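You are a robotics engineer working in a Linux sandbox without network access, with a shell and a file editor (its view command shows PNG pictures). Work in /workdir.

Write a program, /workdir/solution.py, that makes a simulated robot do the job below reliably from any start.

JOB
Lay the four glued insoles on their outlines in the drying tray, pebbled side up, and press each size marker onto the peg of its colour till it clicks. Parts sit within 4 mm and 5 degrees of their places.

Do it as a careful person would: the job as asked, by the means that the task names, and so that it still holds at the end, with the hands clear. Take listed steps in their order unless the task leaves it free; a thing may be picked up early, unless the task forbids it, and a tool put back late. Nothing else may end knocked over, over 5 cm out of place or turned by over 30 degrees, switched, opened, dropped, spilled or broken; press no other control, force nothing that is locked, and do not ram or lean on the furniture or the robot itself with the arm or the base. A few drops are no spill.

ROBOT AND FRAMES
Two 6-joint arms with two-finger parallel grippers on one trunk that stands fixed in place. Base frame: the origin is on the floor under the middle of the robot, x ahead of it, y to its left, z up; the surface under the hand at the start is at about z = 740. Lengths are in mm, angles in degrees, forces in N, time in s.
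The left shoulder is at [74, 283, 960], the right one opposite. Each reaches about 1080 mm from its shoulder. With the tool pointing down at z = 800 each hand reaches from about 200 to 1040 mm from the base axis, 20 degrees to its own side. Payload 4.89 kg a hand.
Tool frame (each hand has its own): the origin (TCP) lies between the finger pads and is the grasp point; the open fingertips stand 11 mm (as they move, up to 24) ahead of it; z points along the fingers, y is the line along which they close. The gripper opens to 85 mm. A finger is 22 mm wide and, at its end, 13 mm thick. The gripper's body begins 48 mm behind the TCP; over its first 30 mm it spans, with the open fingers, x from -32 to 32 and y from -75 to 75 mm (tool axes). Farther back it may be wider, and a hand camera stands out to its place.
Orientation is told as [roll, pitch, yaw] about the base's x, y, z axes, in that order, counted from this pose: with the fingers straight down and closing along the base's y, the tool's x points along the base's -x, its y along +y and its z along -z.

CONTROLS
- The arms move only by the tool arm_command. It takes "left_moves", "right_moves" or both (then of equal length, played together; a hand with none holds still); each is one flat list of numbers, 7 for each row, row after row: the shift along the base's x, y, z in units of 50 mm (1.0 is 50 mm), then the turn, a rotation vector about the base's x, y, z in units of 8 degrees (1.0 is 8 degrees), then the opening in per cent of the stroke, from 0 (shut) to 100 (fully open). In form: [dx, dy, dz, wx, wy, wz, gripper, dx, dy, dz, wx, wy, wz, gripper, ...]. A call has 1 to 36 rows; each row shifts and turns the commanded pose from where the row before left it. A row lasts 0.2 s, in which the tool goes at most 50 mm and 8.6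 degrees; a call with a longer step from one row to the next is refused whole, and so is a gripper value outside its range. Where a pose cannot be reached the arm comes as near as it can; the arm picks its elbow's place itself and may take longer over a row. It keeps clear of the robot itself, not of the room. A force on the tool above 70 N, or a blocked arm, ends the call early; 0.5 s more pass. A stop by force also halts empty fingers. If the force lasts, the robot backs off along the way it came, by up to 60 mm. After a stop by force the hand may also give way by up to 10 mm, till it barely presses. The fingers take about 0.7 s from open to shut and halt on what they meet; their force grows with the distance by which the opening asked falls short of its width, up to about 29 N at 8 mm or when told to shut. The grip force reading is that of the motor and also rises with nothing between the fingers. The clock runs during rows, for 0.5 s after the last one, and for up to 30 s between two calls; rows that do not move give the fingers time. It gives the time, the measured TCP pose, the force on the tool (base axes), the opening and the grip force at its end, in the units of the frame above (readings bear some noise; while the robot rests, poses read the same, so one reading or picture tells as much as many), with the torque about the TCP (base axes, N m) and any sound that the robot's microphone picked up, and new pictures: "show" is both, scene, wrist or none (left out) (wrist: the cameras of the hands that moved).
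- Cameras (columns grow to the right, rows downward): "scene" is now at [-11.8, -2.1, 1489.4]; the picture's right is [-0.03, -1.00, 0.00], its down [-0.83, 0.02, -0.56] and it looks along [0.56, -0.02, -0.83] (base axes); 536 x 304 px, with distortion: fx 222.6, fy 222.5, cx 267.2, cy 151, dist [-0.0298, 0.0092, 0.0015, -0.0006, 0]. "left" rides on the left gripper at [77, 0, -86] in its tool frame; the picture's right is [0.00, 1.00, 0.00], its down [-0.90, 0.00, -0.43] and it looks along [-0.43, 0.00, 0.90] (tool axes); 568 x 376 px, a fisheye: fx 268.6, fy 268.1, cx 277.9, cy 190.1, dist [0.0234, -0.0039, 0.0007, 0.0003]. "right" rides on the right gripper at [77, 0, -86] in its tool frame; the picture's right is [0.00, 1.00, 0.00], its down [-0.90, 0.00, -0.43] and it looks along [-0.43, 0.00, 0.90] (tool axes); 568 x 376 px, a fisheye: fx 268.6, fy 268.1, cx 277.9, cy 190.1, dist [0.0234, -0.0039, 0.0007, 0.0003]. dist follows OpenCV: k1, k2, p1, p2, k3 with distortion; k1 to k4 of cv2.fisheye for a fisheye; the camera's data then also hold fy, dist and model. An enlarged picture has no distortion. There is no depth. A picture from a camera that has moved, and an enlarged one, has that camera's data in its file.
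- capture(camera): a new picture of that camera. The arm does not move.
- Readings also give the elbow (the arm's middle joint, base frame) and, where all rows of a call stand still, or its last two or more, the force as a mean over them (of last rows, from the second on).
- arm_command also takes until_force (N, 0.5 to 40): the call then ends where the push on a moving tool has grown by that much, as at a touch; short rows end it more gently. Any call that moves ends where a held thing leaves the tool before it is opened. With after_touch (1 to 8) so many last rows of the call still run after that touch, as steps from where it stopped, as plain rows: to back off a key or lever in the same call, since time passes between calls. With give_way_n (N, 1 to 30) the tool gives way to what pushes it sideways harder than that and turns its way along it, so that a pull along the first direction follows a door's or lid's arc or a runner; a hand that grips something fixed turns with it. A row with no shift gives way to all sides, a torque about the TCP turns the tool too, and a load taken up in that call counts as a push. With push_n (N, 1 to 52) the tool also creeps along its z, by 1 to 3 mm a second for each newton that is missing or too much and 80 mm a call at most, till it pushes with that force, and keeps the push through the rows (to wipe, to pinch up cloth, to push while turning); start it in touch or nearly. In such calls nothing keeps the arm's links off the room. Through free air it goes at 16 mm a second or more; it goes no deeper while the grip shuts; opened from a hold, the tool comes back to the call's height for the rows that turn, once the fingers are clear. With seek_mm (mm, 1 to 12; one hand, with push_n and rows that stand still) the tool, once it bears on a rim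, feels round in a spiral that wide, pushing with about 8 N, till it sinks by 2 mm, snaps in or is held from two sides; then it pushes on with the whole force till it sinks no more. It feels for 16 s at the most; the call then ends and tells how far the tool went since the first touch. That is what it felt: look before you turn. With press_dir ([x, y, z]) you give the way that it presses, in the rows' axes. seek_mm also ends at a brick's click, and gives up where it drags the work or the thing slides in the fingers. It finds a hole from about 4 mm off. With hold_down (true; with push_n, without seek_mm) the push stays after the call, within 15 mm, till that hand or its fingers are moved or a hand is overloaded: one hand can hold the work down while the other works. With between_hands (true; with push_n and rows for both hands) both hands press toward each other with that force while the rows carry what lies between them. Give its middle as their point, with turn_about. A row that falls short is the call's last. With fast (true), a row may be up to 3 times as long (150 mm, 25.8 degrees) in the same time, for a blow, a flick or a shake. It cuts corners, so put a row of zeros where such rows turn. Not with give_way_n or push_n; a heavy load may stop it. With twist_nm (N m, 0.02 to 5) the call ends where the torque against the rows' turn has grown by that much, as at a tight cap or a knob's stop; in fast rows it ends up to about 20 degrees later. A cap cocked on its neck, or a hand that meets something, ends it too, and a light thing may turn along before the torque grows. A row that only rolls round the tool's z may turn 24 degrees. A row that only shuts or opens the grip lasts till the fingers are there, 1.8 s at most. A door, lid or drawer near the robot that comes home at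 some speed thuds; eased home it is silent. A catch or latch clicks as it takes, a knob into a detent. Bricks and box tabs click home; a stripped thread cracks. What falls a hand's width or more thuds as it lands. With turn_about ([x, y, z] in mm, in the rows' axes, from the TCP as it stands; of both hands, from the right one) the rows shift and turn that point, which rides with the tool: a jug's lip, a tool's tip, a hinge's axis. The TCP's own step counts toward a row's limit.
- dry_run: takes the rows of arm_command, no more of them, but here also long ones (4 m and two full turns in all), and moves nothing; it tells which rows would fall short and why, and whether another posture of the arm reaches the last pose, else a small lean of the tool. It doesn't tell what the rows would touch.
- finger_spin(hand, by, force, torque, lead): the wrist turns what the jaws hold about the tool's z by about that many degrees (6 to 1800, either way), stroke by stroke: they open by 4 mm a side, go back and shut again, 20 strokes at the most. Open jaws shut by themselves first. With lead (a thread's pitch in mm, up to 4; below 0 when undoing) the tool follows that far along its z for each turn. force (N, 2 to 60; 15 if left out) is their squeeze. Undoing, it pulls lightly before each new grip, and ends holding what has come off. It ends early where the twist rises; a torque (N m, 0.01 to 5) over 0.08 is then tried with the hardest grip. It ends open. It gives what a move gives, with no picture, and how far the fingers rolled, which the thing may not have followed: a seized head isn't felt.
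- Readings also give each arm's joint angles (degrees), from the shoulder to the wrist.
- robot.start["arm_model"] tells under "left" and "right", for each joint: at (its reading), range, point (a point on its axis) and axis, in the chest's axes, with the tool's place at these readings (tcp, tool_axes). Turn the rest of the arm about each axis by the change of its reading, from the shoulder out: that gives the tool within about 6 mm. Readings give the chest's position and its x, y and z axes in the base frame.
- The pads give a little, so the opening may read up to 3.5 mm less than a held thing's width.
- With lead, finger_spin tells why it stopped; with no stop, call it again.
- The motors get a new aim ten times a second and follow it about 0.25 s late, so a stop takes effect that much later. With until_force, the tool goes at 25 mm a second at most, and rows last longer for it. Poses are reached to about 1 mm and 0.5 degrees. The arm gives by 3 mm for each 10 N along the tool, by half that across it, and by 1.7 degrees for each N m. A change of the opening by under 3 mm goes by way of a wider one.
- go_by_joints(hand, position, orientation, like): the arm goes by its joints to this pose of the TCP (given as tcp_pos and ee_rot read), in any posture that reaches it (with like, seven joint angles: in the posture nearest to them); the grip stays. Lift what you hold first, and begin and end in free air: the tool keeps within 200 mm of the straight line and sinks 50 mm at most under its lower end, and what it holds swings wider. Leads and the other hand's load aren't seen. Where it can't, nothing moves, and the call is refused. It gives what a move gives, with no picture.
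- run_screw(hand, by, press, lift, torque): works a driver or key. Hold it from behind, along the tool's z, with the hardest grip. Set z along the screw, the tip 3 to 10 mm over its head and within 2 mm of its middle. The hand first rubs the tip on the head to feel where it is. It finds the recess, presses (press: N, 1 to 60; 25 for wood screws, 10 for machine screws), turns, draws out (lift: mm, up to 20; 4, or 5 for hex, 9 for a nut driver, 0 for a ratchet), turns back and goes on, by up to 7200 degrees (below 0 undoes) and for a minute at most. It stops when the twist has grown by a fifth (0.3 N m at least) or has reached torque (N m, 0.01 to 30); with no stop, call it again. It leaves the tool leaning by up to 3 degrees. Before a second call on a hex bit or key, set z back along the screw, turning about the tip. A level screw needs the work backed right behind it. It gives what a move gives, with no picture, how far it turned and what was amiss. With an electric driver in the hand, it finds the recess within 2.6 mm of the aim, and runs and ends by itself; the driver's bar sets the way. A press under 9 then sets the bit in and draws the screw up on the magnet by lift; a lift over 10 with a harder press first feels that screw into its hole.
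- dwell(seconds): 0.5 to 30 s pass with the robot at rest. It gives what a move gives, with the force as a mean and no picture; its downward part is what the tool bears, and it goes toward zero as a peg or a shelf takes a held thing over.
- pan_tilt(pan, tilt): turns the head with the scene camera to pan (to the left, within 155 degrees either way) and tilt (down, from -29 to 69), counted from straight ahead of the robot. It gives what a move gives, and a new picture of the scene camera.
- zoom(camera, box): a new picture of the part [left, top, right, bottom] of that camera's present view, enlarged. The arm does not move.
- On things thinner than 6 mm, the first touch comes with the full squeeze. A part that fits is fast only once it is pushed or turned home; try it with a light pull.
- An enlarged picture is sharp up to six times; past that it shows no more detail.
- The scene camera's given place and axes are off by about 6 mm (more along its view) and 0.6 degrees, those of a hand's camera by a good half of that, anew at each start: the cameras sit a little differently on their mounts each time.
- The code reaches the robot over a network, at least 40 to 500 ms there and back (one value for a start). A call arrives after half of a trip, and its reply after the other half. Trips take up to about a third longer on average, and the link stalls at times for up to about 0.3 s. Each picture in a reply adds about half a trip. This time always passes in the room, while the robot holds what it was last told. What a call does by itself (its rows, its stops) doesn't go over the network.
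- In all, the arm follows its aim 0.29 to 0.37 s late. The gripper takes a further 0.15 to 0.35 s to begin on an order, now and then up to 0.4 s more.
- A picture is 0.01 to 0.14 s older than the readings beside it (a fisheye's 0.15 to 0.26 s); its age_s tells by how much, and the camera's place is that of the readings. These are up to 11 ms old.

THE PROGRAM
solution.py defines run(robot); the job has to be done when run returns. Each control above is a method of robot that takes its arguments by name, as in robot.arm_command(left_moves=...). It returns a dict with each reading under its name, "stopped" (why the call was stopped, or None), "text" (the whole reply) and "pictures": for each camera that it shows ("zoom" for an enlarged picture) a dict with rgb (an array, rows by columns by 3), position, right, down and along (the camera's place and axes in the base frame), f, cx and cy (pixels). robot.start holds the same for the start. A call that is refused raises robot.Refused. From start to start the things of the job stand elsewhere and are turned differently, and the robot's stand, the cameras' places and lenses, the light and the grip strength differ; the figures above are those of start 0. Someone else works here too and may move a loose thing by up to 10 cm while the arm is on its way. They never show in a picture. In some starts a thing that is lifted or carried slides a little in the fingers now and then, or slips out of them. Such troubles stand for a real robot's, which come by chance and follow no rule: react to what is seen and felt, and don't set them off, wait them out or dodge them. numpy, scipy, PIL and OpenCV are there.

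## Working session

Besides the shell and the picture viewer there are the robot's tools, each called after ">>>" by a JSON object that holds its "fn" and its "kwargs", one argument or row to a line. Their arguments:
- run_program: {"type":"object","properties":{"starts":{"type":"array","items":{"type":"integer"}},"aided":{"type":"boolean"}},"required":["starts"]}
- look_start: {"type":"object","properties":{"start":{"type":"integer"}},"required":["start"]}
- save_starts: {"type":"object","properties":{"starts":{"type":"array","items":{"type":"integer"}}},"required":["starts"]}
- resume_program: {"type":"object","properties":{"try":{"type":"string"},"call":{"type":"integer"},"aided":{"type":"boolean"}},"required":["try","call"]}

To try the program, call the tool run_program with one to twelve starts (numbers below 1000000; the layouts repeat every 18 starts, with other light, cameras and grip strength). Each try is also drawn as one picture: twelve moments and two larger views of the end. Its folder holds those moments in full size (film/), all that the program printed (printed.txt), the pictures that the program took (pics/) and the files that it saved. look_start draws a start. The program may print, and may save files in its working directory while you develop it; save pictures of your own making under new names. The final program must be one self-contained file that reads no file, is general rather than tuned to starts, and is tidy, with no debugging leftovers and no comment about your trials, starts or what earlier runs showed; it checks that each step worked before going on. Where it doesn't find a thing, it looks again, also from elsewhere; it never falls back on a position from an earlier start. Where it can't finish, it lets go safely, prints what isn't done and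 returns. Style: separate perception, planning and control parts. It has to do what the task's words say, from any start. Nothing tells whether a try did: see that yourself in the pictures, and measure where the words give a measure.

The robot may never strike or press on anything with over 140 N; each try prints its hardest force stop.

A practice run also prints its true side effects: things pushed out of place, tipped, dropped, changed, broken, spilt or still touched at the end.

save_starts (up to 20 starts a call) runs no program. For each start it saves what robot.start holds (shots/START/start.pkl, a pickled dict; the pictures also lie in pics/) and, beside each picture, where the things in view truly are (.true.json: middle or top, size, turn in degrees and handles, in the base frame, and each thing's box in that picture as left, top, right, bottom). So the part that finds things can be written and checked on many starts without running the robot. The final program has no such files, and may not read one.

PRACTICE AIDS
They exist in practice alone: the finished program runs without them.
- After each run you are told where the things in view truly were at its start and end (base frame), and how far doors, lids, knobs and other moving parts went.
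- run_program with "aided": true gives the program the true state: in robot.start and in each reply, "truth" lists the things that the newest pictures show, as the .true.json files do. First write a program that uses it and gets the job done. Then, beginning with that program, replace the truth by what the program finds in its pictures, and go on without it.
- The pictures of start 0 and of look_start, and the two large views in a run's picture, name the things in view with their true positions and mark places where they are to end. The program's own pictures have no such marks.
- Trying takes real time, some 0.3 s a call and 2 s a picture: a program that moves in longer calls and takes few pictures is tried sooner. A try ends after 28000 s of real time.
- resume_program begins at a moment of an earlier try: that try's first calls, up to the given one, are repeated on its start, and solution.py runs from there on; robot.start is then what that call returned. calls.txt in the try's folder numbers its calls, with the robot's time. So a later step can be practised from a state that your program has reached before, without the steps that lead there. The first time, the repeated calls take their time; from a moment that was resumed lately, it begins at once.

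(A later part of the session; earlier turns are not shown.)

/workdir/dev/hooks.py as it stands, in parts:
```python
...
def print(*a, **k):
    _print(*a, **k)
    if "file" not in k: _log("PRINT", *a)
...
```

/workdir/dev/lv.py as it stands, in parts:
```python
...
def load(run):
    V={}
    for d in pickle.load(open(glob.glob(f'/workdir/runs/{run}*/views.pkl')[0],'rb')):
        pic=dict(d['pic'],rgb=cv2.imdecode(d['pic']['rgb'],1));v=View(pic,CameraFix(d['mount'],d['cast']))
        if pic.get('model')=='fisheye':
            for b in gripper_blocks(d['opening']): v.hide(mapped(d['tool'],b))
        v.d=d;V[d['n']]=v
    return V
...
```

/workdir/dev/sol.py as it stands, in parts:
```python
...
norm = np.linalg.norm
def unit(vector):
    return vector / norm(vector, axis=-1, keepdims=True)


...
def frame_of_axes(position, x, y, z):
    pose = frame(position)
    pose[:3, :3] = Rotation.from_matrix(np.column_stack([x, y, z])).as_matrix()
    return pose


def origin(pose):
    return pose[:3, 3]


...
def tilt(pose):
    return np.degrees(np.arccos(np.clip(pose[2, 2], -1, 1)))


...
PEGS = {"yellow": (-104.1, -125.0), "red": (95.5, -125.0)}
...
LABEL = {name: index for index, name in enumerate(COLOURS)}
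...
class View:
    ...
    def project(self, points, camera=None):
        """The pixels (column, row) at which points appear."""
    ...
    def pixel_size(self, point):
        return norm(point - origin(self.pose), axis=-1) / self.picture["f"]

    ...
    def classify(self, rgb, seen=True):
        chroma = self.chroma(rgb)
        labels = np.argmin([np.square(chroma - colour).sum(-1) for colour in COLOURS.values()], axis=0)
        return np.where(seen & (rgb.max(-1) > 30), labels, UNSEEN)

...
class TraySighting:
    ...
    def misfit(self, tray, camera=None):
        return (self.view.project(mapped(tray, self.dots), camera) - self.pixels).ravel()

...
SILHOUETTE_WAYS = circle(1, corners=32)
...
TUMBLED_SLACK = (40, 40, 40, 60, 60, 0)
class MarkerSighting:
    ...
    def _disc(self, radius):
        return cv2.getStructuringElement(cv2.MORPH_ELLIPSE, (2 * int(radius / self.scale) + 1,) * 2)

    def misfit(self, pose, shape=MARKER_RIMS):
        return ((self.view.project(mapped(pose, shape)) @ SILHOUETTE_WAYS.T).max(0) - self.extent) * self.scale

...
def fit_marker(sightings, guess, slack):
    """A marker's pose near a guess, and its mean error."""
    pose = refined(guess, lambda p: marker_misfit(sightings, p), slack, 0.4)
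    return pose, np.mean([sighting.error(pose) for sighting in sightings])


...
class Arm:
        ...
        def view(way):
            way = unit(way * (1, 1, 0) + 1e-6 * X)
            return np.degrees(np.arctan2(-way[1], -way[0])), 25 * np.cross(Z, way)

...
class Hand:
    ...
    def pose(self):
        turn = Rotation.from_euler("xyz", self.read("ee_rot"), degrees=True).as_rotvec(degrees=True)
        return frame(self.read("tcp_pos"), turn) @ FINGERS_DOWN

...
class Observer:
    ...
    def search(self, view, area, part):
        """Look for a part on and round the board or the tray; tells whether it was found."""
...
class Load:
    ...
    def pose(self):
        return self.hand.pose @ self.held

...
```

```bash
cd /workdir/dev; cat ed.py; cat > t_sil.py <<'P'
from lv import *
import re,os,sol
def make(first,core,keep):
    class S(MarkerSighting):
        def __init__(self, view, colour, near):
            self.view = view
            self.scale = view.pixel_size(near)
            labels = view.classify(cv2.GaussianBlur(view.rgb, (0, 0), 1.2), view.clear > 0)
            solid = np.uint8(labels == LABEL[colour])
            if first:
                solid = cv2.morphologyEx(np.uint8(ndimage.binary_fill_holes(solid)), cv2.MORPH_OPEN, self._disc(first))
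            solid = cv2.morphologyEx(solid, cv2.MORPH_CLOSE, self._disc(1.0))
            solid = np.uint8(ndimage.binary_fill_holes(solid))
            body = cv2.morphologyEx(solid, cv2.MORPH_OPEN, self._disc(core))
            solid = solid & cv2.dilate(body, self._disc(keep)) if keep else body
            self.solid=solid
            total, pieces, stats, middles = cv2.connectedComponentsWithStats(solid)
            sized = [i for i in range(1, total) if 180 < stats[i, cv2.CC_STAT_AREA] * self.scale ** 2 < 4000]
            self.found = bool(sized)
            if self.found:
                piece = min(sized, key=lambda i: norm(middles[i] - view.project(near)))
                hull = cv2.convexHull(np.argwhere(pieces == piece)[:, ::-1].astype(np.float32))[:, 0]
                self.extent = (hull @ SILHOUETTE_WAYS.T).max(0)
    return S
VAR=[make(0,0.8,0),make(0,3,0.8),make(1.3,3,0.8),make(1.5,2.5,0.5)]
for run in sys.argv[1:]:
    V=load(run); pose=None; k=0
    for line in open(glob.glob(f'/workdir/runs/{run}*/log.txt')[0]):
        m=re.search(r' marker \[([\d, ]+)\] \(([-\d.]+) ([-\d.]+) ([-\d.]+) .*?\) \[(.*?)\]',line)
        if m:
            ns=[int(x) for x in m.group(1).split(',')]; p=np.array([float(m.group(i)) for i in (2,3,4)]); z=unit(np.array([float(x) for x in m.group(5).split()]))
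            x=unit(np.cross((0.3,0.9,0.1),z)); pose=frame_of_axes(p,x,np.cross(z,x),z)
        else:
            m=re.search(r'marker again (\d+) \(([-\d.]+) ([-\d.]+) ([-\d.]+)',line)
            if not m or pose is None: continue
            ns=[int(m.group(1))]
        k+=1
        if k>14: break
        v=V[ns[0]]; c=v.classify(v.rgb[200:370,200:370]); col=max(PEGS,key=lambda c_:(c==LABEL[c_]).sum())
        out=[]
        for S in VAR:
            sg=[s for s in (S(V[n],col,origin(pose)) for n in ns) if s.found]
            if not sg: out.append('none');continue
            q,e=fit_marker(sg,pose,TUMBLED_SLACK if len(ns)>1 else (3,3,.3,0,0,0))
            mis=[s.misfit(q) for s in sg]
            out.append('%.2f/%.2f/%4.1f/%4.1f d%.1f a%2.0f'%(e,np.mean([max(np.median(abs(m)),-np.percentile(m,20)) for m in mis]),min(m.min() for m in mis),max(m.max() for m in mis),norm(origin(q)-origin(pose)),np.degrees(np.arccos(min(1,abs(q[:3,2]@pose[:3,2]))))))
        print(run[:11].ljust(11),col[0],str(ns[-1]).rjust(3),len(ns),'t%3.0f'%tilt(pose),' | '.join(out))
P
(python3 t_sil.py 015_start12 015_start8 014_start1/ 014_start16 015_start6 > /tmp/a.txt 2>&1 &) ; python3 t_sil.py 015_start11 015_start14 014_start3 014_start15 014_start11; sleep 20; cat /tmp/a.txt
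```

```text
def sub(f, a, b):
    s = open(f).read(); assert s.count(a) == 1, (f, a, s.count(a)); open(f, 'w').write(s.replace(a, b))
def between(f, a, b, new):
    s = open(f).read(); assert s.count(a) == 1, (f, a, s.count(a)); i = s.index(a); j = s.index(b, i) if b else len(s); open(f, 'w').write(s[:i] + new + s[j:])
P0, P1, P2, P3, H = 'p0_head.py', 'p1_perception.py', 'p2_planning.py', 'p3_control.py', 'hooks.py'
015_start11 y 172 4 t 90 0.41/0.34/-1.0/ 1.4 d0.1 a 1 | 0.41/0.34/-0.8/ 1.4 d0.1 a 1 | 0.38/0.32/-0.7/ 2.2 d0.1 a 1 | 0.35/0.32/-0.6/ 2.2 d0.1 a 1
015_start11 y 189 1 t 90 0.12/0.11/-0.3/ 0.3 d2.8 a 0 | 0.17/0.11/-0.2/ 0.2 d2.5 a 0 | 0.14/0.11/-0.3/ 0.3 d3.1 a 0 | 0.19/0.12/-0.4/ 0.3 d3.2 a 0
015_start11 y 215 4 t 90 0.36/0.31/-0.6/ 1.0 d0.1 a 1 | 0.36/0.31/-0.6/ 1.0 d0.1 a 1 | 0.36/0.31/-0.6/ 1.0 d0.1 a 1 | 0.36/0.31/-0.6/ 1.0 d0.1 a 1
015_start11 y 220 1 t 90 0.09/0.09/-0.1/ 0.3 d0.3 a 0 | 0.09/0.09/-0.1/ 0.3 d0.3 a 0 | 0.10/0.09/-0.1/ 0.3 d0.3 a 0 | 0.09/0.09/-0.1/ 0.3 d0.3 a 0
015_start11 y 242 3 t  0 0.16/0.16/-0.3/ 0.6 d0.1 a 0 | 0.16/0.16/-0.3/ 0.6 d0.1 a 0 | 0.16/0.16/-0.3/ 0.6 d0.1 a 0 | 0.16/0.16/-0.3/ 0.6 d0.1 a 0
015_start11 y 247 1 t  0 0.17/0.17/ 0.0/ 0.3 d0.4 a 0 | 0.17/0.17/ 0.0/ 0.2 d0.4 a 0 | 0.17/0.17/ 0.0/ 0.3 d0.4 a 0 | 0.17/0.17/ 0.0/ 0.3 d0.4 a 0
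015_start11 r 287 3 t  0 0.27/0.27/-0.2/ 1.5 d0.1 a 1 | 0.26/0.26/-0.2/ 1.5 d0.1 a 1 | 0.27/0.27/-0.2/ 1.5 d0.1 a 1 | 0.27/0.27/-0.2/ 1.5 d0.1 a 1
015_start11 r 292 1 t  0 0.21/0.21/ 0.1/ 0.4 d0.5 a 0 | 0.21/0.21/ 0.1/ 0.4 d0.5 a 0 | 0.21/0.21/ 0.1/ 0.4 d0.5 a 0 | 0.22/0.22/ 0.1/ 0.4 d0.5 a 0
015_start14 y 162 3 t  0 0.38/0.35/-0.7/ 1.2 d0.0 a 0 | 0.38/0.34/-0.7/ 1.2 d0.0 a 0 | 0.38/0.35/-0.7/ 1.2 d0.0 a 0 | 0.38/0.34/-0.7/ 1.2 d0.0 a 0
015_start14 y 168 1 t  0 0.13/0.13/-0.3/ 0.3 d0.6 a 0 | 0.11/0.11/-0.3/ 0.3 d0.6 a 0 | 0.13/0.13/-0.2/ 0.3 d0.6 a 0 | 0.13/0.13/-0.2/ 0.3 d0.6 a 0
015_start14 r 198 3 t 24 0.48/0.32/-1.5/ 1.1 d0.0 a 1 | 0.48/0.33/-1.5/ 1.1 d0.0 a 2 | 0.39/0.32/-1.0/ 1.2 d0.0 a 2 | 0.38/0.34/-1.0/ 1.2 d0.0 a 2
015_start14 r 203 1 t 24 0.28/0.28/-0.1/ 3.2 d0.5 a 0 | 0.29/0.29/-0.1/ 3.1 d0.5 a 0 | 0.27/0.27/-0.1/ 3.3 d0.5 a 0 | 0.27/0.27/-0.1/ 3.3 d0.5 a 0
015_start14 r 225 3 t  0 0.29/0.29/-0.4/ 1.6 d0.1 a 1 | 0.28/0.28/-0.4/ 1.6 d0.1 a 1 | 0.29/0.29/-0.4/ 1.7 d0.1 a 1 | 0.29/0.29/-0.4/ 1.8 d0.1 a 1
015_start14 r 230 1 t  0 0.22/0.22/ 0.1/ 0.5 d0.6 a 0 | 0.22/0.22/ 0.1/ 0.5 d0.6 a 0 | 0.22/0.22/ 0.1/ 0.5 d0.6 a 0 | 0.23/0.23/ 0.2/ 0.5 d0.6 a 0
014_start3  y 193 3 t 24 0.58/0.37/-1.7/ 0.9 d0.0 a 1 | 0.57/0.37/-1.6/ 0.8 d0.0 a 1 | 0.42/0.36/-1.1/ 0.9 d0.0 a 1 | 0.42/0.36/-1.0/ 0.9 d0.0 a 1
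014_start3  y 198 1 t 24 0.13/0.13/-0.2/ 0.4 d0.5 a 0 | 0.13/0.13/-0.2/ 0.4 d0.5 a 0 | 0.12/0.12/-0.2/ 0.4 d0.5 a 0 | 0.13/0.13/-0.2/ 0.4 d0.5 a 0
014_start3  y 220 3 t  0 0.30/0.29/-0.4/ 0.8 d0.1 a 0 | 0.30/0.28/-0.4/ 0.8 d0.1 a 0 | 0.30/0.29/-0.4/ 0.8 d0.1 a 0 | 0.30/0.28/-0.4/ 0.8 d0.1 a 0
014_start3  y 225 1 t  0 0.11/0.11/-0.0/ 0.3 d0.4 a 0 | 0.11/0.11/-0.0/ 0.3 d0.4 a 0 | 0.11/0.11/-0.0/ 0.3 d0.4 a 0 | 0.12/0.12/-0.0/ 0.3 d0.4 a 0
014_start3  r 254 3 t  0 0.30/0.30/-0.5/ 2.1 d0.0 a 0 | 0.30/0.30/-0.5/ 2.1 d0.0 a 0 | 0.30/0.30/-0.5/ 2.1 d0.0 a 0 | 0.30/0.30/-0.5/ 2.1 d0.0 a 0
014_start3  r 259 1 t  0 0.21/0.21/ 0.1/ 0.4 d0.6 a 0 | 0.21/0.21/ 0.1/ 0.4 d0.6 a 0 | 0.21/0.21/ 0.1/ 0.4 d0.6 a 0 | 0.22/0.22/ 0.1/ 0.4 d0.6 a 0
014_start15 y 150 3 t  0 0.39/0.36/-0.5/ 0.8 d0.0 a 0 | 0.40/0.36/-0.5/ 0.8 d0.0 a 0 | 0.40/0.35/-0.5/ 0.8 d0.0 a 0 | 0.39/0.36/-0.5/ 0.8 d0.0 a 0
014_start15 y 155 1 t  0 0.06/0.06/-0.1/ 0.3 d0.3 a 0 | 0.06/0.06/-0.1/ 0.3 d0.3 a 0 | 0.06/0.06/-0.1/ 0.3 d0.3 a 0 | 0.06/0.06/-0.1/ 0.3 d0.3 a 0
014_start15 r 186 3 t  0 0.32/0.32/-0.5/ 2.0 d0.0 a 0 | 0.32/0.32/-0.5/ 2.0 d0.0 a 0 | 0.32/0.32/-0.5/ 2.1 d0.0 a 0 | 0.32/0.32/-0.5/ 2.0 d0.0 a 0
014_start15 r 191 1 t  0 0.21/0.21/ 0.1/ 0.6 d0.4 a 0 | 0.21/0.21/ 0.1/ 0.6 d0.4 a 0 | 0.21/0.21/ 0.1/ 0.6 d0.4 a 0 | 0.21/0.21/ 0.1/ 0.6 d0.4 a 0
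014_start11 y 171 4 t 90 0.52/0.44/-0.8/ 1.5 d0.1 a 1 | 0.51/0.46/-0.8/ 1.5 d0.1 a 1 | 0.49/0.41/-0.7/ 1.5 d0.1 a 1 | 0.46/0.39/-0.8/ 1.5 d0.1 a 1
014_start11 y 188 1 t 90 0.15/0.13/-0.3/ 0.3 d3.0 a 0 | 0.15/0.14/-0.2/ 0.3 d2.8 a 0 | 0.17/0.14/-0.3/ 0.4 d3.5 a 0 | 0.16/0.14/-0.3/ 0.4 d3.6 a 0
014_start11 y 214 4 t 90 0.37/0.32/-0.6/ 1.1 d0.1 a 1 | 0.37/0.32/-0.6/ 1.1 d0.1 a 1 | 0.37/0.31/-0.6/ 1.1 d0.0 a 1 | 0.37/0.30/-0.6/ 1.0 d0.1 a 1
014_start11 y 219 1 t 90 0.13/0.10/-0.2/ 0.2 d0.4 a 0 | 0.13/0.10/-0.2/ 0.2 d0.4 a 0 | 0.13/0.10/-0.2/ 0.3 d0.4 a 0 | 0.13/0.10/-0.2/ 0.3 d0.4 a 0
014_start11 y 241 3 t  0 0.22/0.21/-0.4/ 0.9 d0.1 a 1 | 0.22/0.21/-0.4/ 0.9 d0.1 a 1 | 0.22/0.21/-0.4/ 0.9 d0.1 a 1 | 0.22/0.21/-0.4/ 0.9 d0.1 a 1
014_start11 y 246 1 t  0 0.14/0.14/ 0.0/ 0.2 d0.5 a 0 | 0.13/0.13/ 0.0/ 0.2 d0.5 a 0 | 0.15/0.15/ 0.0/ 0.4 d0.5 a 0 | 0.15/0.15/ 0.0/ 0.4 d0.5 a 0
014_start11 r 286 3 t  0 0.32/0.32/-0.4/ 1.3 d0.0 a 1 | 0.32/0.32/-0.4/ 1.3 d0.1 a 1 | 0.32/0.32/-0.4/ 1.6 d0.1 a 1 | 0.32/0.32/-0.4/ 1.6 d0.1 a 1
014_start11 r 291 1 t  0 0.24/0.24/ 0.1/ 0.4 d0.8 a 0 | 0.24/0.24/ 0.1/ 0.4 d0.8 a 0 | 0.25/0.25/ 0.1/ 0.4 d0.8 a 0 | 0.25/0.25/ 0.1/ 0.4 d0.8 a 0
014_start11 r 360 4 t 84 0.31/0.31/-0.6/ 1.1 d0.1 a 2 | 0.31/0.31/-0.6/ 1.0 d0.1 a 2 | 0.29/0.29/-0.5/ 2.5 d0.1 a 2 | 0.29/0.29/-0.5/ 2.1 d0.1 a 2
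014_start11 r 365 1 t 84 0.07/0.07/-0.1/ 0.3 d0.7 a 0 | 0.07/0.07/-0.1/ 0.3 d0.7 a 0 | 0.07/0.07/-0.1/ 0.3 d0.7 a 0 | 0.07/0.07/-0.1/ 0.3 d0.7 a 0
014_start11 r 387 3 t  0 0.31/0.30/-0.7/ 1.6 d0.1 a 1 | 0.31/0.29/-0.7/ 1.6 d0.1 a 1 | 0.31/0.29/-0.7/ 1.7 d0.1 a 1 | 0.31/0.29/-0.7/ 1.7 d0.1 a 1
014_start11 r 392 1 t  0 0.20/0.20/ 0.1/ 0.5 d0.5 a 0 | 0.18/0.18/ 0.1/ 0.5 d0.5 a 0 | 0.20/0.20/ 0.1/ 0.5 d0.5 a 0 | 0.19/0.19/ 0.1/ 0.5 d0.5 a 0
015_start12 y 142 3 t  0 0.81/0.43/-2.6/ 1.0 d0.1 a 2 | 0.56/0.45/-1.6/ 1.0 d0.1 a 2 | 0.45/0.40/-1.3/ 0.9 d0.1 a 1 | 0.45/0.40/-1.2/ 0.9 d0.1 a 1
015_start12 y 147 1 t  0 4.71/1.76/-5.6/ 0.4 d0.9 a 0 | 1.17/0.77/-1.3/ 0.4 d0.8 a 0 | 0.79/0.44/-1.3/ 0.4 d0.9 a 0 | 0.66/0.29/-1.1/ 0.5 d0.9 a 0
015_start12 y 168 3 t  0 0.96/0.57/-2.8/ 0.9 d0.1 a 2 | 0.66/0.52/-1.4/ 1.0 d0.1 a 2 | 0.54/0.44/-1.1/ 0.9 d0.1 a 2 | 0.51/0.43/-0.9/ 1.0 d0.1 a 1
015_start12 y 173 1 t  0 4.70/2.66/-5.7/ 0.4 d0.5 a 0 | 1.16/0.72/-1.3/ 0.4 d0.6 a 0 | 0.60/0.31/-1.1/ 0.4 d0.7 a 0 | 0.45/0.22/-1.0/ 0.5 d0.7 a 0
015_start12 y 194 3 t  0 0.92/0.48/-2.8/ 0.9 d0.1 a 2 | 0.60/0.46/-1.4/ 0.9 d0.1 a 2 | 0.48/0.39/-1.1/ 0.9 d0.0 a 1 | 0.46/0.38/-1.0/ 0.9 d0.0 a 1
015_start12 y 199 1 t  0 3.47/1.04/-5.5/ 0.4 d0.5 a 0 | 0.27/0.12/-0.7/ 0.4 d0.5 a 0 | 0.15/0.15/ 0.0/ 0.3 d0.7 a 0 | 0.15/0.15/ 0.1/ 0.3 d0.7 a 0
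015_start12 y 220 3 t  0 0.74/0.63/-2.0/ 1.1 d0.1 a 3 | 0.66/0.56/-1.3/ 1.0 d0.0 a 2 | 0.62/0.48/-1.1/ 1.1 d0.1 a 2 | 0.60/0.47/-1.0/ 1.1 d0.1 a 2
015_start12 y 240 3 t  0 0.99/0.51/-3.1/ 0.9 d0.1 a 1 | 0.62/0.43/-1.5/ 0.9 d0.1 a 1 | 0.49/0.39/-1.2/ 0.9 d0.1 a 1 | 0.47/0.39/-1.2/ 0.9 d0.1 a 1
015_start12 y 245 1 t  0 5.29/2.99/-6.4/ 0.4 d0.5 a 0 | 1.17/0.77/-1.3/ 0.4 d0.6 a 0 | 1.17/0.77/-1.3/ 0.4 d0.6 a 0 | 1.00/0.64/-1.1/ 0.4 d0.6 a 0
015_start12 y 266 3 t  0 0.72/0.49/-2.4/ 0.9 d0.1 a 2 | 0.61/0.42/-1.5/ 0.9 d0.1 a 1 | 0.45/0.37/-1.2/ 0.9 d0.0 a 1 | 0.44/0.38/-1.1/ 0.9 d0.0 a 1
015_start12 y 271 1 t  0 4.58/2.96/-5.5/ 0.4 d0.6 a 0 | 1.05/0.72/-1.3/ 0.4 d0.6 a 0 | 0.70/0.28/-1.2/ 0.5 d0.7 a 0 | 0.56/0.19/-1.0/ 0.6 d0.7 a 0
015_start12 y 292 3 t  0 0.73/0.47/-2.4/ 0.9 d0.1 a 2 | 0.52/0.42/-1.4/ 0.9 d0.1 a 2 | 0.49/0.37/-1.3/ 0.9 d0.0 a 2 | 0.47/0.35/-1.1/ 1.0 d0.0 a 1
015_start12 y 297 1 t  0 3.73/1.36/-5.8/ 0.4 d0.4 a 0 | 0.26/0.09/-0.6/ 0.4 d0.5 a 0 | 0.12/0.12/ 0.0/ 0.3 d0.7 a 0 | 0.12/0.12/ 0.0/ 0.3 d0.7 a 0
015_start12 y 318 3 t  0 0.82/0.52/-2.4/ 1.0 d0.1 a 2 | 0.59/0.50/-1.2/ 1.0 d0.1 a 2 | 0.51/0.40/-1.0/ 1.0 d0.0 a 2 | 0.51/0.39/-0.8/ 1.0 d0.1 a 1
015_start8  y 143 3 t  0 0.80/0.29/-2.7/ 0.7 d0.0 a 0 | 0.77/0.29/-2.4/ 0.7 d0.0 a 1 | 0.77/0.29/-2.4/ 0.7 d0.0 a 1 | 0.79/0.29/-2.5/ 0.7 d0.0 a 0
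015_start8  y 169 3 t  0 0.14/0.14/-0.2/ 0.6 d0.1 a 0 | 0.14/0.13/-0.2/ 0.6 d0.1 a 0 | 0.14/0.14/-0.2/ 0.6 d0.1 a 0 | 0.14/0.14/-0.2/ 0.6 d0.1 a 0
015_start8  y 174 1 t  0 0.11/0.11/-0.1/ 0.4 d0.5 a 0 | 0.10/0.10/-0.1/ 0.4 d0.4 a 0 | 0.11/0.11/-0.0/ 0.4 d0.5 a 0 | 0.12/0.12/-0.0/ 0.4 d0.5 a 0
015_start8  r 209 4 t 96 0.32/0.31/-0.6/ 1.3 d0.1 a 3 | 0.32/0.32/-0.6/ 1.3 d0.1 a 3 | 0.35/0.35/-0.6/ 1.3 d0.1 a 3 | 0.37/0.37/-0.6/ 1.3 d0.1 a 3
015_start8  r 226 1 t 96 0.25/0.20/-0.9/ 0.6 d3.6 a 0 | 0.25/0.17/-0.8/ 0.7 d3.1 a 0 | 0.26/0.23/-0.9/ 0.6 d4.0 a 0 | 0.27/0.23/-0.9/ 0.6 d3.9 a 0
015_start8  r 255 4 t 84 0.29/0.29/-0.4/ 1.3 d0.1 a 2 | 0.29/0.29/-0.4/ 1.1 d0.1 a 3 | 0.32/0.32/-0.4/ 2.8 d0.1 a 2 | 0.29/0.29/-0.4/ 2.0 d0.1 a 2
015_start8  r 260 1 t 84 0.15/0.11/-0.2/ 1.1 d0.1 a 0 | 0.15/0.11/-0.2/ 1.1 d0.1 a 0 | 0.15/0.10/-0.2/ 1.1 d0.1 a 0 | 0.14/0.12/-0.2/ 1.1 d0.1 a 0
015_start8  r 282 3 t  0 0.28/0.28/-0.3/ 2.2 d0.0 a 0 | 0.28/0.28/-0.3/ 2.1 d0.0 a 0 | 0.28/0.28/-0.3/ 2.2 d0.0 a 1 | 0.28/0.28/-0.3/ 2.3 d0.0 a 1
015_start8  r 287 1 t  0 0.24/0.24/ 0.1/ 0.6 d0.6 a 0 | 0.24/0.24/ 0.1/ 0.6 d0.6 a 0 | 0.24/0.24/ 0.1/ 0.6 d0.6 a 0 | 0.24/0.24/ 0.1/ 0.6 d0.6 a 0
Traceback (most recent call last):
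  File "/workdir/dev/t_sil.py", line 27, in <module>
    V=load(run); pose=None; k=0
  File "/workdir/dev/lv.py", line 9, in load
    for d in pickle.load(open(glob.glob(f'/workdir/runs/{run}*/views.pkl')[0],'rb')):
                              ~~~~~~~~~~~~~~~~~~~~~~~~~~~~~~~~~~~~~~~~~~~~^^^
IndexError: list index out of range
```

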